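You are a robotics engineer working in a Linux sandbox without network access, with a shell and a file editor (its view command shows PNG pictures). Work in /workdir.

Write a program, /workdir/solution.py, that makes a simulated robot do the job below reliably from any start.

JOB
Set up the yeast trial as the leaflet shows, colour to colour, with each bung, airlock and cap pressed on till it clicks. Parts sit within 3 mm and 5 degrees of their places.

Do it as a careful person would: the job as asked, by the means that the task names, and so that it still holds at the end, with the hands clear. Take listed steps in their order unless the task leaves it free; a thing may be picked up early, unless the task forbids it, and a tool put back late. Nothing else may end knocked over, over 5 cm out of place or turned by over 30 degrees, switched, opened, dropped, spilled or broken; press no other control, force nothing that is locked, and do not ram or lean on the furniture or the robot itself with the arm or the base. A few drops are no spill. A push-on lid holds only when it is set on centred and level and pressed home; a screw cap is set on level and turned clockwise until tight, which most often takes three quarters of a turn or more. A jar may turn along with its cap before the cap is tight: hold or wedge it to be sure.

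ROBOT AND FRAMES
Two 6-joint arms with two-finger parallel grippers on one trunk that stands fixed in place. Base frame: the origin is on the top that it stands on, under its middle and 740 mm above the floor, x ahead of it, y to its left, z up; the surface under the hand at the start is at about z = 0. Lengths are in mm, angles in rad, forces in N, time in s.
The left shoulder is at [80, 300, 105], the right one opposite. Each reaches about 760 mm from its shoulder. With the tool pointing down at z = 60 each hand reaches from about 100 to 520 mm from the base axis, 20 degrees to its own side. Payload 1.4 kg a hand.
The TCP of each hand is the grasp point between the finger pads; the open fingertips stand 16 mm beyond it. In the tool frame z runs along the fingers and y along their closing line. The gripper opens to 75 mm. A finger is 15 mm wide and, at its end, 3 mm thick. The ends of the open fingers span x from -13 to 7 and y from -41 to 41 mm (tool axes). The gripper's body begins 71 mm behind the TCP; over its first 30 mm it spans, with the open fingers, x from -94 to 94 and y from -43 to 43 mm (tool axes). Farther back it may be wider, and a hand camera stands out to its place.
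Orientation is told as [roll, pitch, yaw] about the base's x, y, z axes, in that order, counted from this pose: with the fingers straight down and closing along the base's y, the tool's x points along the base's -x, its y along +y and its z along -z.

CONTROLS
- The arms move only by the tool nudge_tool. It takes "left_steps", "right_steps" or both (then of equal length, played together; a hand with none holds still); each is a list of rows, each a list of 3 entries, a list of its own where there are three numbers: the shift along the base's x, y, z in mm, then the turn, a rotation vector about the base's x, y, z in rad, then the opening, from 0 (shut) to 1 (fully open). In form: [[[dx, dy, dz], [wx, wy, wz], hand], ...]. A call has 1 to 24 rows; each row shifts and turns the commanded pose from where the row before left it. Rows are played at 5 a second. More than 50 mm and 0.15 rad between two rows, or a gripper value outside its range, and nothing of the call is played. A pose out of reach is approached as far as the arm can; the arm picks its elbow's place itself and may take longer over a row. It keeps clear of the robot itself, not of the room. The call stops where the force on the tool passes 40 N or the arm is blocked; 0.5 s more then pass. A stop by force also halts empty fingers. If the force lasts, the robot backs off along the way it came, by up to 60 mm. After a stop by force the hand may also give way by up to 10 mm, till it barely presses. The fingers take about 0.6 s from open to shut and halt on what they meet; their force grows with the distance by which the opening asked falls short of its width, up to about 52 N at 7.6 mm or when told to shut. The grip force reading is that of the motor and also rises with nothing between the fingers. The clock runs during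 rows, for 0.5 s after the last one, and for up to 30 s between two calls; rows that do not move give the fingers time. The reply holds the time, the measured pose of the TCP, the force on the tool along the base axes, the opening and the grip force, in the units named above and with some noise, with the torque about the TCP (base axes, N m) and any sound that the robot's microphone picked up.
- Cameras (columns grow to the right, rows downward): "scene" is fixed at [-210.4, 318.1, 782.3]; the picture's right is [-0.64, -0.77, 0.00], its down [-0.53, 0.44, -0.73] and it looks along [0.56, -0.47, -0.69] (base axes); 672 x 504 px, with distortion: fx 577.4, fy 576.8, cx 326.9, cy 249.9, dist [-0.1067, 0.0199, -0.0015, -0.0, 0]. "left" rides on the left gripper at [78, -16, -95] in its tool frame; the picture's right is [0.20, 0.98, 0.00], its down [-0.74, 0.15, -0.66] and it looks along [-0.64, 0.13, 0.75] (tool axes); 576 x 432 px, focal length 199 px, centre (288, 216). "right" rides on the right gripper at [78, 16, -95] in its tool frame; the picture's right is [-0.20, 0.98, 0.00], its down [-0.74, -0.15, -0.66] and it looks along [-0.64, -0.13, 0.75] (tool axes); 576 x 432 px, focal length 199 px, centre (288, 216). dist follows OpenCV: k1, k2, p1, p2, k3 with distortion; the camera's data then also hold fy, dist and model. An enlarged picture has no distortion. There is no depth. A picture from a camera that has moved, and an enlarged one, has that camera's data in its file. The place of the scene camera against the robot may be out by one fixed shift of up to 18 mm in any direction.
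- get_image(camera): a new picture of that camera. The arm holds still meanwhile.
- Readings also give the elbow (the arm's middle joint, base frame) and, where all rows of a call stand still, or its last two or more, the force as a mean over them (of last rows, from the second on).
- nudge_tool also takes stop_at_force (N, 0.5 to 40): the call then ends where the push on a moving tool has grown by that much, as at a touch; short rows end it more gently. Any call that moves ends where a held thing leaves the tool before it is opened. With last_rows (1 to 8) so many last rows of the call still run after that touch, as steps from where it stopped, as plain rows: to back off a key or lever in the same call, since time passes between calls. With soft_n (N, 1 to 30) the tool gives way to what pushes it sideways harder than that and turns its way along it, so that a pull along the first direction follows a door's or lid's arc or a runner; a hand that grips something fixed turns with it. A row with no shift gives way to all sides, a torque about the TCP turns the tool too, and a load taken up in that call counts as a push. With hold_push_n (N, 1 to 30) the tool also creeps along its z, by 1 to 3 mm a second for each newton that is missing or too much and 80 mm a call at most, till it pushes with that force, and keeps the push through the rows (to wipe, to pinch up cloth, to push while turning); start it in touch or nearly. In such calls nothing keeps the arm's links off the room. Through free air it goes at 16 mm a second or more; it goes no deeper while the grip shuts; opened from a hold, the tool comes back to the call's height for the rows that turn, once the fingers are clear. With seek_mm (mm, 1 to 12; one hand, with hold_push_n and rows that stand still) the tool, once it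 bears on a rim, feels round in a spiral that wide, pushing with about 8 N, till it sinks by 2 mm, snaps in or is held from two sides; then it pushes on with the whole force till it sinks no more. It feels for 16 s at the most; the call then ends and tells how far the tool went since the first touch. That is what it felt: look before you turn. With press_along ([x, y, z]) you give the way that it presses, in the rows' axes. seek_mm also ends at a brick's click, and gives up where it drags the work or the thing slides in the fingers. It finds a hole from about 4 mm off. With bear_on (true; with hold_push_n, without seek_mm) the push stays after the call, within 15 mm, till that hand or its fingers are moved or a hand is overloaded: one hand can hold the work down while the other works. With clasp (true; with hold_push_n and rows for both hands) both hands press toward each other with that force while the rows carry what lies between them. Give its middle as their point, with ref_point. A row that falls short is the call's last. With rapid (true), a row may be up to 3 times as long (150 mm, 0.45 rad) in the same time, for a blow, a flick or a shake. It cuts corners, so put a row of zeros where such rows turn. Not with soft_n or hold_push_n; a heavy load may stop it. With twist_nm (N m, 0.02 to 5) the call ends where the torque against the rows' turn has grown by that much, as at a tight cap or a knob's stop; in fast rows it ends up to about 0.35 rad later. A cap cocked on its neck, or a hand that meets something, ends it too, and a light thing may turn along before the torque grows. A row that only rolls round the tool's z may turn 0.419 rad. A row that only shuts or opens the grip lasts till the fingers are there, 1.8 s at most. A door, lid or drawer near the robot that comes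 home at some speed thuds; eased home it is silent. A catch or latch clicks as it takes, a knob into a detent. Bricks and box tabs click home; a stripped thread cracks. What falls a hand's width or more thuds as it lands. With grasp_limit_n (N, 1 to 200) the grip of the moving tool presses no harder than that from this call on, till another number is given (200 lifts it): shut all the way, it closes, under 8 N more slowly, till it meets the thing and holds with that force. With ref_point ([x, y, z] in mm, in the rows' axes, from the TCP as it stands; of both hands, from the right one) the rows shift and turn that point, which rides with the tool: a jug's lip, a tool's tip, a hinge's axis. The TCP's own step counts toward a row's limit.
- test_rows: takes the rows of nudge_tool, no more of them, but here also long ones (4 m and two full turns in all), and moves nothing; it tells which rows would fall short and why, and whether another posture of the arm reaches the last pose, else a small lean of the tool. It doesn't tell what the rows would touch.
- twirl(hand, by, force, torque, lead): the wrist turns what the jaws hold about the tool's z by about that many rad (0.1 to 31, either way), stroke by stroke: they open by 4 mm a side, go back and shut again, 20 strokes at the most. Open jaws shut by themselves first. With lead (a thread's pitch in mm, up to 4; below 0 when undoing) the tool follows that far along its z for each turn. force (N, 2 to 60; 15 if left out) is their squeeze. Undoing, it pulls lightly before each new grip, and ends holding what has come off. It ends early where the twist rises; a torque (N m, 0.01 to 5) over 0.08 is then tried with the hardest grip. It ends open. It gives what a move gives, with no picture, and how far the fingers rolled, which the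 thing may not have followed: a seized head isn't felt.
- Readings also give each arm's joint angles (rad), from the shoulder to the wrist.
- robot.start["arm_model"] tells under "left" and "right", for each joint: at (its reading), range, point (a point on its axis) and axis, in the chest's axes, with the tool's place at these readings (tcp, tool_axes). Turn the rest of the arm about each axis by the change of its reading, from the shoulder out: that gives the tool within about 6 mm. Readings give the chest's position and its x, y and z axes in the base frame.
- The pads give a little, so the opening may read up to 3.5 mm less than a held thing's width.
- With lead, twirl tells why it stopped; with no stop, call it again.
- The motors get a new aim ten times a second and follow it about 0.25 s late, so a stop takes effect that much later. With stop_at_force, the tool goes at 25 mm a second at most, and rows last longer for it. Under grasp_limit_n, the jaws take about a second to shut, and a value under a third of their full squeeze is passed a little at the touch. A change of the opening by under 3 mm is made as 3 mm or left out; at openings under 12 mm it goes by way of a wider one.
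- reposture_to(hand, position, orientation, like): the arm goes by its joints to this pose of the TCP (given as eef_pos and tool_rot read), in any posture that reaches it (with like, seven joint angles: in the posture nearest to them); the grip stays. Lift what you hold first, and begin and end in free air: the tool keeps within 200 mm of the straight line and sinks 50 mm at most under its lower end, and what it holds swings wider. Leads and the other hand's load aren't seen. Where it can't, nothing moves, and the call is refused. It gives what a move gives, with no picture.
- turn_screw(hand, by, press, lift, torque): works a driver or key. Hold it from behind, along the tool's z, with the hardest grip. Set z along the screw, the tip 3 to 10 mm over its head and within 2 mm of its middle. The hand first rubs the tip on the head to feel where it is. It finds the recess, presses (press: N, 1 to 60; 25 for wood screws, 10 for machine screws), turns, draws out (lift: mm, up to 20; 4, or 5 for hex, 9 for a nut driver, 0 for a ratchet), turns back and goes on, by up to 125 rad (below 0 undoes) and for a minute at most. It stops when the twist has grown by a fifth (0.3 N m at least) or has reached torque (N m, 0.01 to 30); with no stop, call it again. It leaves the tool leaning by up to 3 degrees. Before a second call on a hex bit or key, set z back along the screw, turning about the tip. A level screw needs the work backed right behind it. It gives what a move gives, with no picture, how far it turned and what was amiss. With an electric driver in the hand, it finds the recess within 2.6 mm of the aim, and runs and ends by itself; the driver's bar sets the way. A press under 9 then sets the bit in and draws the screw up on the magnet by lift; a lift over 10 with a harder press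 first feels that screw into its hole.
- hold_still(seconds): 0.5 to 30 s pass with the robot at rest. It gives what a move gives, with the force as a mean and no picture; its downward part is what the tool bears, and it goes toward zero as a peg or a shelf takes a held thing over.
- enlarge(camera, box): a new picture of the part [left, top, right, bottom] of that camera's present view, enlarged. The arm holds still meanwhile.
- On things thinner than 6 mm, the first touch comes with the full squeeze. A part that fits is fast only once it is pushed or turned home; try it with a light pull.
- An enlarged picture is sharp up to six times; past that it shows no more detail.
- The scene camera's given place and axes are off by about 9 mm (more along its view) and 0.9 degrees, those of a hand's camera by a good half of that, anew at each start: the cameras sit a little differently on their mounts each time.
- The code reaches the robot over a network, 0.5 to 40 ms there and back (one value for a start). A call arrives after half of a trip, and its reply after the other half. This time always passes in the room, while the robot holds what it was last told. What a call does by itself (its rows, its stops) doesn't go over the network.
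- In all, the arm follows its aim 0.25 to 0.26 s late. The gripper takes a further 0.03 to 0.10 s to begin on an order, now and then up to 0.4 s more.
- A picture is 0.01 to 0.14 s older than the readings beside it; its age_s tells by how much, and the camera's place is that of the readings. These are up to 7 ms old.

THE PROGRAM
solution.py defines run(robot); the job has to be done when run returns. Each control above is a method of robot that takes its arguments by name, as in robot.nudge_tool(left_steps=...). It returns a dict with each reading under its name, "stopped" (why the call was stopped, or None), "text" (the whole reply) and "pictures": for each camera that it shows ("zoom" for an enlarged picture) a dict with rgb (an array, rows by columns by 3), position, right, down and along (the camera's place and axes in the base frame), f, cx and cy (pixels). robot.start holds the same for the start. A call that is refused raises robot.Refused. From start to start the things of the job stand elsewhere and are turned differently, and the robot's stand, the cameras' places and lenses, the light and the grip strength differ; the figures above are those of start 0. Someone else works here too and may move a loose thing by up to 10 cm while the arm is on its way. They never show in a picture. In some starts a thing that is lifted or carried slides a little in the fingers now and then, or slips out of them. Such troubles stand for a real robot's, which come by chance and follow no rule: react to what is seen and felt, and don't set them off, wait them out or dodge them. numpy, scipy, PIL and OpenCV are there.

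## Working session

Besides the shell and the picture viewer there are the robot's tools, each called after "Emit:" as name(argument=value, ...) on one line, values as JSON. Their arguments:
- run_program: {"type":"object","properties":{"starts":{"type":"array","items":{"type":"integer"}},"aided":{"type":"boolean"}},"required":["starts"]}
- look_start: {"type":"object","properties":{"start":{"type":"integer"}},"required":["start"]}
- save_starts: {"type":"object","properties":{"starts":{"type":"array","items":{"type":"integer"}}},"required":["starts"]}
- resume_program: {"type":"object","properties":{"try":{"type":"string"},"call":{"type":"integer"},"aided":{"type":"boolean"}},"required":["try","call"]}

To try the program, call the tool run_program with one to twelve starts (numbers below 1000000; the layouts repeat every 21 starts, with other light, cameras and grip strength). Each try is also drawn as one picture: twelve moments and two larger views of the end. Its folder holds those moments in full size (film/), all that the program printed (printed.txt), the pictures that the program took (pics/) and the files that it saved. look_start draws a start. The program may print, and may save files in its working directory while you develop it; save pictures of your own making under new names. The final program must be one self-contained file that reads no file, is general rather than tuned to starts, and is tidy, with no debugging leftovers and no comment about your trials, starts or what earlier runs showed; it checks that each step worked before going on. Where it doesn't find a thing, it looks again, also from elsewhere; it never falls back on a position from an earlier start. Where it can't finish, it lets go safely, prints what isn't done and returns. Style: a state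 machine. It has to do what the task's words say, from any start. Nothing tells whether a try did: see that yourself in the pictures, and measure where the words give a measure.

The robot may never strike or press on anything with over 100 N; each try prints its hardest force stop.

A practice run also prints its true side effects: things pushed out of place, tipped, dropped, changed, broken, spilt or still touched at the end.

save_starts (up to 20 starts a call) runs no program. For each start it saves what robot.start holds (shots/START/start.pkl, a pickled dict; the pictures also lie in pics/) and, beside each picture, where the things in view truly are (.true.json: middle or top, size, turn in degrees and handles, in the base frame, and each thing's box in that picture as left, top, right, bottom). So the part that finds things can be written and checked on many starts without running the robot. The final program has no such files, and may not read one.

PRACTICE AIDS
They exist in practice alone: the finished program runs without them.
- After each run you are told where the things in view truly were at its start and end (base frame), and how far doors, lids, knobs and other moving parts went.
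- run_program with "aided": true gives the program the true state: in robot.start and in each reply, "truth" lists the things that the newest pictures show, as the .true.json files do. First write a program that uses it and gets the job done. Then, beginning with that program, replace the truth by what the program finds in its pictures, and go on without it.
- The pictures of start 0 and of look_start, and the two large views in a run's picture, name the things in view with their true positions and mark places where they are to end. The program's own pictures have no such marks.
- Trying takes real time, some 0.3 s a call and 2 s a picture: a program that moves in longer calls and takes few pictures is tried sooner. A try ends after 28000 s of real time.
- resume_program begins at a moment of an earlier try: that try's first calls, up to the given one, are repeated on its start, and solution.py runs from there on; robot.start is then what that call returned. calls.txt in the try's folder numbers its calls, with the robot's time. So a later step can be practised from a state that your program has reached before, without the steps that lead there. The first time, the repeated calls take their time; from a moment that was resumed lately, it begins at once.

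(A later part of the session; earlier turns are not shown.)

```bash
cd /workdir && sed -n 1,700p solution.py
```

```text
"""Set up the yeast trial: bottles into the rack, then bungs, airlocks and dust caps.

The hand cameras survey the table and calibrate both arms. A state machine then takes the
parts one at a time: it plans a grasp, looks, grips, looks again, sets the part on its seat,
presses it home and checks the result.
"""
import itertools
import re
from collections import Counter
from contextlib import suppress
from copy import copy
from dataclasses import dataclass, replace
from enum import Enum, auto

import cv2
import numpy as np
from scipy import sparse
from scipy.ndimage import gaussian_filter1d, grey_opening, maximum_filter1d
from scipy.sparse.csgraph import connected_components
from scipy.spatial.distance import cdist
from scipy.spatial.transform import Rotation

DEG = np.pi / 180
UP = np.array([0.0, 0.0, 1.0])


class Trouble(Exception):
    """A step did not go as it should."""


class Barred(Trouble):
    """A move was not made, because the robot would not have played it to its end."""


# ---------------------------------------------------------------- rigid motions

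def shift(*xyz):
    pose = np.eye(4)
    pose[:3, 3] = np.ravel(xyz)
    return pose


def turn(axis, angle):
    """Turns about axis 0, 1 or 2, for one angle or an array of them."""
    angle = np.asarray(angle, float)
    pose = np.tile(np.eye(4), angle.shape + (1, 1))
    i, j = (axis + 1) % 3, (axis + 2) % 3
    pose[..., i, i] = pose[..., j, j] = np.cos(angle)
    pose[..., j, i], pose[..., i, j] = np.sin(angle), -np.sin(angle)
    return pose


def motion(step):
    """The pose of a shift step[:3] and a rotation vector step[3:]."""
    pose = shift(step[:3])
    pose[:3, :3] = Rotation.from_rotvec(step[3:]).as_matrix()
    return pose


def moved(pose, step):
    """The pose shifted, and turned about its own origin, along the base's axes."""
    result = motion(step)
    result[:3, :3] = result[:3, :3] @ pose[:3, :3]
    result[:3, 3] += pose[:3, 3]
    return result


def difference(start, end):
    """The step that moved() needs to get from start to end."""
    rotation = end[..., :3, :3] @ np.swapaxes(start[..., :3, :3], -1, -2)
    return np.concatenate([end[..., :3, 3] - start[..., :3, 3],
                           Rotation.from_matrix(rotation).as_rotvec()], -1)


def apply(pose, points):
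    return points @ np.swapaxes(pose[..., :3, :3], -1, -2) + pose[..., None, :3, 3]


def inverse(pose):
    return np.linalg.inv(pose)


def length(vectors):
    return np.linalg.norm(vectors, axis=-1)


def unit(vectors):
    return vectors / np.maximum(length(vectors), 1e-9)[..., None]


def upended(axis):
    """A rotation that takes z to the given direction."""
    return turn(2, np.arctan2(axis[1], axis[0])) @ turn(1, np.arccos(np.clip(axis[2], -1, 1)))


def lean(pose):
    """The angle between a pose's z and the vertical."""
    return np.arccos(np.clip(pose[..., 2, 2], -1, 1))


def respun(pose, like):
    """The pose turned about its own z, till it is as near as it can be to another."""
    m = pose[:3, :3].T @ like[:3, :3]
    return pose @ turn(2, np.arctan2(m[1, 0] - m[0, 1], m[0, 0] + m[1, 1]))


# ---------------------------------------------------------------- solids

def solid(pose, half, radius=0.0, padding=0.0):
    """A box with rounded upright edges, as one row of numbers; a drum is such a box too."""
    return np.r_[pose[:3, 3], pose[:3, :3].ravel(), half, radius, padding]


def gaps(centres, radii, solids):
    """For each set of balls, the narrowest gap to the solids; wide gaps are only bounded."""
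    solids = np.array(solids)
    points, radii = centres.reshape(-1, 3), np.broadcast_to(radii, centres.shape[:-1]).ravel()
    sizes = length(solids[:, 12:15] + solids[:, 15:16] * (0.71, 0.71, 0)) + solids[:, 16]
    table = cdist(points, solids[:, :3]) - sizes - radii[:, None]
    i, k = np.nonzero(table < 30)
    near = solids[k]
    local = np.einsum('ni,nij->nj', points[i] - near[:, :3], near[:, 3:12].reshape(-1, 3, 3))
    x, y, z = (np.abs(local) - near[:, 12:15]).T
    across = (np.hypot(np.maximum(x, 0), np.maximum(y, 0)) + np.minimum(np.maximum(x, y), 0)
              - near[:, 15])
    table[i, k] = (np.hypot(np.maximum(across, 0), np.maximum(z, 0))
                   + np.minimum(np.maximum(across, z), 0) - near[:, 16] - radii[i])
    return table.reshape(len(centres), -1).min(1)


def rod(start, end, radius, padding):
    start, end = np.array(start, float), np.array(end, float)
    return solid(shift((start + end) / 2) @ upended(unit(end - start)),
                 (0, 0, length(end - start) / 2), radius, padding)


# ---------------------------------------------------------------- the arms

LOWER = np.array([-2.58, -1.536, -1.25, -1.536, -1.536, -2.059])
UPPER = np.array([2.58, 2.059, 1.4835, 1.536, 1.536, 2.059])
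JOINT_AXES = (2, 1, 1, 1, 2, 0)
JOINT_PLACES = [shift(p) for p in
                ((0, 0, 0), (20, 0, 0), (0, 0, 264), (245, 0, 60), (74, 0, 0), (0, 0, 0))]
FLANGE = shift(166.25, 0, -44) @ turn(1, np.pi / 2)
FINGERS_DOWN = turn(1, np.pi)
MASSES = ((1, 1.5, (0, 0, 132)), (2, 1.0, (122, 0, 30)), (3, 0.45, (74, 0, 0)),
          (4, 0.4, (20, 0, 0)), (5, 0.78, (74, 0, -12)))
JOINT_STIFFNESS = np.array([400, 350, 500, 13.5, 13.5, 13.5])  # N m / rad
DRAG = np.array([0.14, 0.22, 0.2, 0.65, 0.6, 0.6]) * DEG  # how far each joint trails its command
BACKLASH = DRAG * (1, 0, 0, 0, 0, 0)  # the part of this that the readings do not show
STRAIGHT = -55 * DEG  # from here on the elbow is so straight that a pose hardly tells its angle
ELBOW_FLEX = np.array([0, -0.49, 1, -0.51, 0, 0])  # the motion that a pose then does not show
OPEN = 75.0

# How a real arm differs from its readings: usual value and spread of each parameter.
OFFSETS, STAND, MOUNT, SOFTNESS, PLAY = (slice(0, 6), slice(6, 12), slice(12, 18),
                                         slice(18, 24), 24)
FLAW_USUAL = np.r_[np.array([0, 0, -0.6, 1.3, 0, 0]) * DEG, 5, 1.5, -4, -0.15 * DEG, -1.2 * DEG, 0,
                   np.zeros(6), np.array([0, 0.045, 0.11, 0.15, 0.7, 0.7]) * DEG, 0.25 * DEG]
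FLAW_SPREAD = np.r_[np.array([0.7, 0.8, 0.8, 2.5, 2, 3]) * DEG, 7, 4, 2, 0.3 * DEG, 0.5 * DEG, 1e-5,
                    6, 6, 6, np.full(3, 0.5 * DEG),
                    np.array([1e-3, 0.02, 0.05, 0.15, 0.3, 0.3]) * DEG, 0.1 * DEG]


def chain(angles):
    """The frames of the six links and of the tool, in the frame of the arm's foot."""
    frames, frame = [], np.eye(4)
    for joint, (axis, place) in enumerate(zip(JOINT_AXES, JOINT_PLACES)):
        frame = frame @ place @ turn(axis, angles[..., joint])
        frames.append(frame)
    return np.stack(frames + [frame @ FLANGE], -3)


def unchain(tool):
    """The joint angles for tool poses in the frame of the arm's foot; NaN out of reach."""
    wrist = tool @ inverse(FLANGE)
    x, y, z = (wrist[..., k, 3] for k in range(3))
    swing = np.arctan2(y, x)
    m = turn(2, -swing) @ wrist
    pitch = np.arctan2(-m[..., 2, 0], m[..., 0, 0])
    out, up = np.hypot(x, y) - 20 - 74 * np.cos(pitch), z + 74 * np.sin(pitch)
    upper, fore, span = 264.0, np.hypot(245, 60), np.hypot(out, up)
    with np.errstate(invalid='ignore'):
        rise = np.arctan2(up, out) + np.arccos((upper**2 + span**2 - fore**2) / (2 * upper * span))
    shoulder = np.pi / 2 - rise
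    elbow = (np.arctan2(60, 245) - shoulder
             - np.arctan2(up - upper * np.sin(rise), out - upper * np.cos(rise)))
    return np.stack([swing, shoulder, elbow, pitch - shoulder - elbow,
                     np.arcsin(np.clip(m[..., 1, 0], -1, 1)),
                     np.arctan2(-m[..., 1, 2], m[..., 1, 1])], -1)


def joint_torques(frames, point, force):
    """The torques (N m) that a force at a point puts on the six joints."""
    axes = np.stack([frames[..., j, :3, axis] for j, axis in enumerate(JOINT_AXES)], -2)
    levers = point[..., None, :] - frames[..., :6, :3, 3]
    return (axes * np.cross(levers, force)).sum(-1) / 1000


def load_torques(angles, push, gravity=9.81):
    """The torques of the arm's weight, and of what the tool meets as it pushes down."""
    frames, total = chain(angles), 0.0
    weights = [(link, -gravity * mass, centre) for link, mass, centre in MASSES if gravity]
    for link, force, centre in weights + [(6, push, (0, 0, 0))]:
        point = (frames[..., link, :, :] @ np.r_[centre, 1])[..., :3]
        total = total + joint_torques(frames, point, force * UP) * (np.arange(6) <= link)
    return total


def yielding(angles, push):
    """How far the motors give way as the tool pushes down with this force."""
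    return load_torques(angles, push, 0) / JOINT_STIFFNESS


def leeway(angles):
    """How far the nearest joint is from its stop; the wrist bends less far on a stretched arm."""
    room = np.minimum(angles - LOWER, UPPER - angles)
    room[..., 3] -= 0.45 * np.maximum(-0.7 - angles[..., 2], 0)
    return np.nan_to_num(room.min(-1), nan=-1.0)


def row_of_balls(start, end, radius, count):
    return [(*p, radius) for p in np.linspace(start, end, count)]


def finger_balls():
    """Balls (x, y, z, r) that fill one finger whose pad lies in the plane y = 0."""
    balls = []
    for z in (14.5, 9, 3, -4, -12, -21, -31, -42, -55):
        back = np.interp(z, (-50, -43, -30, -7, 16), (-95, -68, -48, -25, -5))
        r = np.interp(z, (-52, -30, -10, 16), (24, 14, 7, 3)) / 2
        count = int((7 - back) / (6 + r)) + 2
        balls += row_of_balls((back + r, r, z), (7 - r, r, z), r, count)
    balls += row_of_balls((3, 8, -22), (3, 25, -56), 5, 4)
    return np.array(balls + row_of_balls((3, 4, -22), (3, 4, -56), 4, 4))


FINGER = finger_balls()
PALM = np.array([ball for y in (-33, -11, 11, 33)
                 for ball in row_of_balls((-86, y, -75), (-4, y, -75), 13, 5)]
                + row_of_balls((-44, 0, -100), (-44, 0, -180), 31, 4) + [(-83, 0, -96, 18)])
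LINKS = {1: np.array(row_of_balls((0, 0, 115), (0, 0, 215), 42, 3)),
         2: np.array(row_of_balls((0, 0, 5), (55, 0, 55), 54, 2)
                     + row_of_balls((100, 0, 60), (210, 0, 60), 33, 4)
                     + row_of_balls((55, 0, 13), (245, 0, 60), 42, 6)
                     + row_of_balls((245, -17, 60), (245, 17, 60), 38, 2)),
         3: np.array([(10, 0, 45, 34), (45, 0, 65, 34), (74, 0, 55, 35), (74, 0, 85, 35)])}
WRIST = len(LINKS[1]) + len(LINKS[2])  # the number of the wrist's first ball
# The solids that the robot keeps its hand out of, round the arm's foot and round its upper arm.
FOOT = [solid(shift(0, 0, -105), (4, 74, 59), 34, 4), solid(shift(-3, 0, -5), (0, 0, 0), 0, 70)]
UPPER_ARM = [rod((-5, 0, 0), (-5, 0, 264), 0, 53)]


class Arm:
    """One arm: its calibrated model and what is known of its present state."""

    def __init__(self, name, start):
        self.name, self.side = name, 1 if name == 'left' else -1
        self.foot = shift(60, 300 * self.side, 105)
        self.rest = np.array([1.1 * self.side, -0.3, -0.25, 1.0, 0.0, 0.0])
        self.flaws = FLAW_USUAL.copy()
        self.level = np.eye(4)
        self.white = np.ones(3)
        self.held = self.grasp = None
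        self.barred = []            # postures that it has not been able to take
        self.push = 0.0             # the force with which it is told to push down
        self.heading = np.zeros(6)  # from -1 to 1: which way the command strains at each joint
        self.update(start)
        self.aim, self.opening = self.reading, OPEN
        self.mount = inverse(self.reading) @ camera_pose(start['pictures'][name])

    def update(self, reply):
        roll, pitch, yaw = reply[self.name + '_tool_rot']
        self.reading = (shift(reply[self.name + '_eef_pos']) @ turn(2, yaw) @ turn(1, pitch)
                        @ turn(0, roll) @ FINGERS_DOWN)
        self.angles = self.motor_angles(self.reading) - BACKLASH * self.heading
        self.width = reply[self.name + '_grip_width']
        self.force = np.array(reply.get(self.name + '_mean force', reply[self.name + '_ft_force']))
        if self.held:
            self.held.pose = self.tool() @ inverse(self.grasp)

    def motor_angles(self, reading):
        return unchain(inverse(self.foot) @ reading)

    def motor_pose(self, angles):
        return self.foot @ chain(angles)[..., 6, :, :]

    def stand(self, flaws):
        return self.level @ self.foot @ motion(flaws[STAND])

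    def sag(self, angles, flaws):
        torques = load_torques(angles, self.push)
        sag = flaws[OFFSETS] + flaws[SOFTNESS] * torques
        sag[..., 1] += flaws[PLAY] * np.tanh(torques[..., 1] / 0.4)
        return sag

    def frames(self, angles, flaws=None):
        """The true frames of the links and the tool at these motor angles."""
        flaws = self.flaws if flaws is None else flaws
        return self.stand(flaws) @ chain(angles + self.sag(angles, flaws))

    def tool(self, angles=None):
        return self.frames(self.angles if angles is None else angles)[..., 6, :, :]

    def camera(self, angles, flaws=None):
        flaws = self.flaws if flaws is None else flaws
        return self.frames(angles, flaws)[..., 6, :, :] @ self.mount @ motion(flaws[MOUNT])

    def solve(self, tool):
        """The motor angles that bring the tool to these true poses."""
        true = unchain(inverse(self.stand(self.flaws)) @ tool)
        return true - self.sag(true - self.sag(true, self.flaws), self.flaws)

    def lag(self):
        """How far the joints trail their commands."""
        lag = np.nan_to_num(self.motor_angles(self.aim) - self.angles)
        return lag - lag[2] * ELBOW_FLEX * (self.angles[2] < STRAIGHT)

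    def command(self, reading):
        change = np.nan_to_num(self.motor_angles(reading) - self.motor_angles(self.aim))
        self.aim, self.heading = reading, np.clip(self.heading + change / DRAG, -1, 1)

    def rows(self, steps):
        return {self.name + '_steps': [[step[:3].tolist(), step[3:].tolist(), self.opening / OPEN]
                                       for step in steps]}

    def hand_balls(self, opening):
        fingers = [(FINGER + (0, opening / 2, 0, 0)) * (1, side, 1, 1) for side in (1, -1)]
        camera = row_of_balls((0, 0, -120), (64, -14 * self.side, -118), 14, 4)
        return np.vstack([*fingers, PALM, camera, (84, -16 * self.side, -110, 22)])

    def balls(self, angles, opening):
        """Centres and radii of balls that fill the arm, from the shoulder to the hand."""
        frames = self.frames(angles)
        groups = {**LINKS, 6: self.hand_balls(opening)}
        centres = [apply(frames[..., link, :, :], group[:, :3]) for link, group in groups.items()]
        return np.concatenate(centres, -2), np.vstack(list(groups.values()))[:, 3]

    def own_gap(self, angles, centres, radii):
        """For each posture, the narrowest gap from these balls to the arm's foot and upper arm.

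        This is the gap as the robot reckons it, from its motors alone.
        """
        frames = chain(angles)
        centres = apply(frames[:, 6] @ inverse(self.tool(angles)), centres)
        return np.minimum(gaps(centres, radii, FOOT),
< truncated lines 347-403 >
...radius) for bottom, top, radius in stack]


SHAPES = {
    'bottle': Shape(
        drums((0, 96, 28), (96, 102, 25.5), (102, 107, 21), (107, 128, 17.4)),
        [rings((28.2, 42), (28.2, 78.4))], 60,
        ([(28.2, 42), (28.2, 78.2)], [(17.4, 107), (17.4, 128), (14, 128)]),
        ([(27.9, 82.1)], [(13.3, 107)], [(13.3, 127.1)]),
        shown=(0.4, 0), width=35, grips=((119, -1, 7),), far_grips=[(35, (119, -1, 11))],
        squeeze=50, sinks=32),
    'bung': Shape(
        drums((0, 14, 13), (14, 28, 19)),
        [rings((19, 14), (19, 28)), rings((11.5, 0), (13, 14))], 21,
        ([(11.2, 0)], [(19, 14), (19, 28), (6.7, 28), (4.8, 26.4)]),
        shown=(0.48, 0.6), flip=0.1, width=38, grips=((22, 0, 10), (19, 0, 12)),
        far_grips=[(38, (21, 0, 12), (21, -3, 17))],
        squeeze=9, soft=True, plain=True, sinks=14, catch=6, force=30, clench=45, twist=70 * DEG),
    'airlock': Shape(
        drums((0, 23, 4.6), (23, 29, 12.5), (29, 88, 17)),
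        [rings((10, 23), (17, 29), (17, 88))], 56,
        ([(3.4, 0), (4.6, 2.7), (4.6, 23), (12, 23), (17, 29), (17, 88), (15.4, 88)],),
        ([(10.5, 35), (10.4, 71.6)],),
        shown=(0.3, 0.22), flip=0.03, width=34, grips=((58, -1, 6), (76, -1, 8), (38, -1, 8)),
        far_grips=[(34, (52, -1, 12), (36, -1, 13), (82, -1, 13)), (9, (13, -1, 13), (7, -1, 13))],
        squeeze=40, sinks=24, catch=3, force=28, clench=45),
    'cap': Shape(
        drums((0, 16, 20.4)),
        [rings((20.4, 0), (20.4, 14.8), (19.2, 16))], 8,
        ([(20.4, 0), (20.4, 14.8), (19.2, 16)],), beneath=([(17.35, 1.25)], [(18.6, 0)]),
        shown=(0.56, 0.7), flip=0.1, width=41, grips=((10, 1, 12), (6, 1, 12)),
        far_grips=[(41, (11, 1, 12), (11, -3, 16.5), (12, -7, 20))],
        squeeze=8, plain=True, sinks=11, catch=3, force=20, clench=17),
    'rack': Shape([(0, 40, 145, 45, 0), (0, 6, 170, 14, 0)], [block(290, 90, 40)], 20),
    'stand': Shape([(0, 28, 85, 25, 0)], [block(170, 50, 28)], 14),
    'leaflet': Shape([(-170, 0, 153, 225, 0)], [], 0),
}
LEAFLET_LEAN, LEAFLET_PRINT = 30 * DEG, 412.0  # and how wide its print is
WELLS, WELL_FLOOR = (-95.0, 0.0, 95.0), 8.0


@dataclass(eq=False)
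class Thing:
    kind: str
    colour: str
    pose: np.ndarray
    home: bool = False

    def __str__(self):
        return f'{self.colour} {self.kind}'

    @property
    def shape(self):
        return SHAPES[self.kind]

    @property
    def middle(self):
        return self.pose[:3, 3] + self.shape.middle * self.pose[:3, 2]

    def at(self, pose):
        return Thing(self.kind, self.colour, pose)

    def flipped(self):
        """The thing turned end for end, which leaves the outline of its colour much the same."""
        return self.at(self.pose @ shift(0, 0, 2 * self.shape.middle) @ turn(1, np.pi))

    def righted(self, most):
        """Its pose, turned about its middle till it leans no more than this."""
        back = max(lean(self.pose) - most, 0) * unit(np.cross(self.pose[:3, 2], UP))
        return motion(np.r_[self.middle, back]) @ shift(-self.middle) @ self.pose

    def solids(self, padding=0.0):
        return [solid(self.pose @ shift(0, 0, (bottom + top) / 2),
                      (x, y, (top - bottom) / 2), radius, padding)
                for bottom, top, x, y, radius in self.shape.solids]

    def balls(self):
        """Balls (x, y, z, r) along the skin of a round part, in its own frame."""
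        return np.vstack([np.c_[rings((radius - 3, z))[::4], np.full(12, 3.0)]
                          for bottom, top, _, _, radius in self.shape.solids
                          for z in np.linspace(bottom + 3, top - 3, int(top - bottom + 22) // 16)])

    def gap_to(self, solids):
        balls = self.balls()
        return gaps(apply(self.pose, balls[:, :3])[None], balls[:, 3], solids)[0]


TRUNK = [rod((-5, 0, 0), (-5, 0, 110), 55, 8), rod((-10, 0, 90), (-170, 0, 550), 30, 15),
         rod((-125, 0, 560), (-125, 0, 800), 110, 15),
         *(rod((60, y, 0), (60, y, 130), 48, 4) for y in (300, -300)),
         *(solid(shift(60, y, 0), (42, 102, 10), 0, 6) for y in (300, -300))]


# ---------------------------------------------------------------- pictures

# hue from, hue to (degrees) and least saturation, once the table is made grey
TINTS = {'red': (-15, 10.5, 0.36), 'yellow': (40, 62, 0.38), 'blue': (205, 240, 0.3),
         'cork': (10.5, 31, 0.25), 'wood': (27, 44, 0.22)}
WIDE = dict(f=199.1, cx=288.0, cy=216.0, rgb=np.zeros((432, 576, 3), np.uint8))


def sample(image, pixels):
    """Values of an image at places whose pixel centres lie at half numbers."""
    grid = (pixels - 0.5).astype(np.float32)
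    return cv2.remap(image, grid[..., 0], grid[..., 1], cv2.INTER_LINEAR,
                     borderMode=cv2.BORDER_REPLICATE).astype(float)


class View:
    """A picture of a hand's camera, with the posture in which it was taken."""

    def __init__(self, arm, picture, other=None):
        self.arm, self.rgb = arm, picture['rgb']
        self.focal, self.centre = picture['f'], np.array([picture['cx'], picture['cy']])
        self.size = np.array(self.rgb.shape[1::-1])
        self.reading, self.opening = arm.reading, arm.width
        self.reported = camera_pose(picture) if 'along' in picture else arm.reading @ arm.mount
        self.other = (other, other.angles, other.width) if other else None
        self.slack, self.backlash = np.zeros(6), BACKLASH * arm.heading
        self.features, self.matches = None, {}
        self.place()

    def place(self):
        """Works out where the camera was, by the arm's present calibration."""
        self.angles = self.arm.motor_angles(self.reported @ inverse(self.arm.mount)) - self.backlash
        self.pose = self.arm.camera(self.angles + self.slack)
        self.eye, self.cache = self.pose[:3, 3], {}

    def project(self, points):
        local = (points - self.eye) @ self.pose[:3, :3]
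        depth = np.maximum(local[..., 2], 1.0)
        return local[..., :2] / depth[..., None] * self.focal + self.centre, depth

    def rays(self, pixels):
        flat = (pixels - self.centre) / self.focal
        return unit(np.c_[flat, np.ones(len(flat))] @ self.pose[:3, :3].T)

    def hidden(self):
        """The pixels that the robot's own arms cover."""
        if 'hidden' not in self.cache:
            mask = np.zeros(self.rgb.shape[:2], np.uint8)
            for arm, angles, opening in filter(None, [(self.arm, self.angles, self.opening),
                                                      self.other]):
                centres, radii = arm.balls(angles, opening)
                pixels, depth = self.project(centres)
                stretch = length(centres - self.eye) / depth
                for k in np.nonzero((depth > radii + 8) & (stretch < 2.5))[0]:
                    size = (radii[k] + 2) * self.focal / depth[k] * np.sqrt(stretch[k])
                    cv2.circle(mask, pixels[k].astype(int).tolist(), int(size), 1, -1)
            self.cache['hidden'] = cv2.morphologyEx(mask, cv2.MORPH_CLOSE, np.ones((9, 9)))
        return self.cache['hidden']

    def shows(self, points, border=3, past_hand=True):
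        pixels, depth = self.project(points)
        seen = (depth > 20) & (pixels > border).all(-1) & (pixels < self.size - border).all(-1)
        if past_hand:
            x, y = np.clip(pixels, 0, self.size - 1).astype(int).T
            seen &= self.hidden()[y, x].T == 0
        return seen

    def tinted(self, tint):
        """The pixels of one of the TINTS."""
        if tint not in self.cache:
            balanced = cv2.GaussianBlur(self.rgb, (0, 0), 0.7) / self.arm.white
            hue, saturation, value = cv2.split(
                cv2.cvtColor(balanced.astype(np.float32), cv2.COLOR_RGB2HSV))
            hue[hue > 300] -= 360
            strong = value * saturation > 12
            for name, (low, high, least) in TINTS.items():
                self.cache[name] = np.packbits((hue >= low) & (hue < high) & (saturation > least)
                                               & strong, axis=1)
        return np.unpackbits(self.cache[tint], axis=1)


def table_white(views):
    """The colour that a camera gives to the table, the largest bright thing in its pictures."""
    pixels = np.vstack([view.rgb[::4, ::4].reshape(-1, 3) for view in views]).astype(float)
    pixels = pixels[pixels.max(1) < 245]
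    bright = pixels[pixels.min(1) > np.percentile(pixels.min(1), 80)]
    return np.median(bright / bright.mean(1, keepdims=True), 0)


def outline(thing, pose, view):
    """Points round the coloured part of a thing as a view sees it, and the way out at each."""
    polygons = []
    for piece in thing.shape.coloured:
        points = apply(pose, piece)
        if thing.kind == 'bottle':
            facing = ((apply(inverse(pose), view.eye) - piece[:48]) * piece[:48])[:, :2].sum(1) > 0
            arc = np.roll(np.arange(48), -np.argmin(facing))
            order = np.r_[arc[facing[arc]], 48 + arc[facing[arc]][::-1]]
        else:
            order = cv2.convexHull(view.project(points)[0].astype(np.float32), returnPoints=False)
        polygons.append(points[order.ravel()])
    flats = [view.project(polygon)[0] for polygon in polygons]
    points, normals = np.zeros((0, 3)), np.zeros((0, 2))
    for polygon, flat in zip(polygons, flats):
        if len(flat) < 3:
            continue
        sides = np.roll(flat, -1, 0) - flat
        run = np.r_[0, np.cumsum(length(sides))]
        along = np.linspace(0, run[-1], int(np.clip(run[-1] / 2, 12, 160)), endpoint=False)
        side = np.searchsorted(run, along, 'right') - 1
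        share = ((along - run[side]) / length(sides)[side])[:, None]
        spots = polygon[side] * (1 - share) + np.roll(polygon, -1, 0)[side] * share
        sense = np.sign(cv2.contourArea(flat.astype(np.float32), oriented=True))
        outside = np.ones(len(spots), bool)
        for rival in (each.astype(np.float32) for each in flats if each is not flat):
            outside &= [cv2.pointPolygonTest(rival, pixel, True) < -0.5
                        for pixel in view.project(spots)[0].tolist()]
        points = np.vstack([points, spots[outside]])
        normals = np.vstack([normals, sense * unit(sides[side, ::-1] * (1, -1))[outside]])
    return points, normals


def find_edges(view, tint, pixels, normals, reach):
    """How far along each normal the tint ends, in pixels; NaN where it does not."""
    step = max(0.5, reach / 12)
    offsets = step * np.arange(-int(reach / step) - 5, int(reach / step) + 6)
    probes = pixels[:, None] + offsets[:, None] * normals[:, None]
    inside, rgb = sample(view.tinted(tint) * np.uint8(255), probes) / 255, sample(view.rgb, probes)
    contrast = np.pad(length(rgb[:, 2:] - rgb[:, :-2]), ((0, 0), (1, 1)))
    ends = ((inside[:, :-10] + inside[:, 2:-8]) * (2 - inside[:, 8:-2] - inside[:, 10:])) / 4
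    worth = (ends > 0.45) * ends * contrast[:, 5:-5] * (1 - 0.4 * np.abs(offsets[5:-5]) / reach)
    near = worth.argmax(1)[:, None] + np.arange(2, 9)
    weights = np.take_along_axis(contrast, near, 1) ** 2 + 1e-6
    return np.where(worth.max(1) > 3, (offsets[near] * weights).sum(1) / weights.sum(1), np.nan)


def fit(thing, views, spread, reaches=(6, 3, 1.5, 1), pose=None):
    """Moves a thing's outline onto the edges in the views.

    spread is how far its middle may be off along, and about, the base's axes; reaches are how far
    edges are sought in each round. Gives the pose and the share of the outline that was found.
    """
    start = (thing.pose if pose is None else pose) @ shift(0, 0, thing.shape.middle)
    middle, stiffness = start, np.diag(np.maximum(spread, 1e-5) ** -2.0)
    for reach in reaches:
        pose = middle @ shift(0, 0, -thing.shape.middle)
        normal, pull = stiffness, -stiffness @ difference(start, middle)
        found = sought = 0.0
        for view in views:
            points, normals = outline(thing, pose, view)
            seen = view.shows(points)
            if seen.sum() < 8:
                continue
            pixels, depth = view.project(points[seen])
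            normals, scale = normals[seen], view.focal / depth.mean()
            offsets = find_edges(view, thing.colour, pixels, normals, max(1.5, reach * scale))
            share = seen.mean() / seen.sum()
            found += share * (np.abs(offsets) < max(0.8, 0.7 * scale)).sum()
            sought += share * seen.sum()
            inward = -(normals * (pixels - view.centre)).sum(1) / view.focal
            by_shift = np.c_[normals, inward] @ view.pose[:3, :3].T * (view.focal / depth)[:, None]
            slopes = np.c_[by_shift, np.cross(points[seen] - middle[:3, 3], by_shift)]
            weights = np.nan_to_num(1 / (1 + (offsets / max(0.5, reach * scale / 3)) ** 2) ** 2)
            weights *= 30 * share / max(0.3, 0.1 * scale) ** 2
            normal = normal + slopes.T @ (slopes * weights[:, None])
            pull = pull + slopes.T @ (np.nan_to_num(offsets) * weights)
        middle = moved(middle, np.linalg.solve(normal, pull))
        middle = respun(middle, start) if thing.kind in KINDS else middle
    return middle @ shift(0, 0, -thing.shape.middle), found / max(sought, 0.5)


# ---------------------------------------------------------------- close measurement

def rims_and_limbs(lines, eye):
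    """Points on the edges that an eye sees of lines turned about z, and points just beyond them."""
    spots = []
    for line in lines:
        for r, z in line:
            spots += [((r, angle, z), (r, angle + 0.01, z))
                      for angle in np.linspace(0, 2 * np.pi, int(2 * r) + 20, endpoint=False)]
        for (r, z), (next_r, next_z) in itertools.pairwise(line):
            slope = (next_r - r) / (next_z - z + 1e-9)
            grazing = (r + slope * (eye[2] - z)) / length(eye[:2])
            for side in (1, -1) if abs(grazing) < 1 else ():
                angle = np.arctan2(eye[1], eye[0]) + side * np.arccos(grazing)
                spots += [[(r + slope * up, angle, z + up) for up in (rise, rise + 0.1)]
                          for rise in np.arange(0.7, next_z - z, 1.4)]
    r, angle, z = np.reshape(spots, (-1, 2, 3)).T
    return np.stack([r * np.cos(angle), r * np.sin(angle), z], -1)


def unblocked(points, eye, solids):
    """Which of the points an eye sees past the solids."""
    if not solids:
        return np.ones(len(points), bool)
    steps = np.minimum(np.arange(3, 150, 3), length(eye - points)[:, None])
    return gaps(points[:, None] + unit(eye - points)[:, None] * steps[..., None], 0, solids) > -0.3


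def wireframe(thing, pose, view, blockers=()):
    """The points of a round part's edges that a view shows, the normal in the picture at each,
    and what share they are of the edges that face the view.
    """
    eye, held, shape = apply(inverse(pose), view.eye)[0], view.arm.held, thing.shape
    skin = rims_and_limbs(shape.profile + shape.beneath * bool(eye[2] < 0), eye)
```

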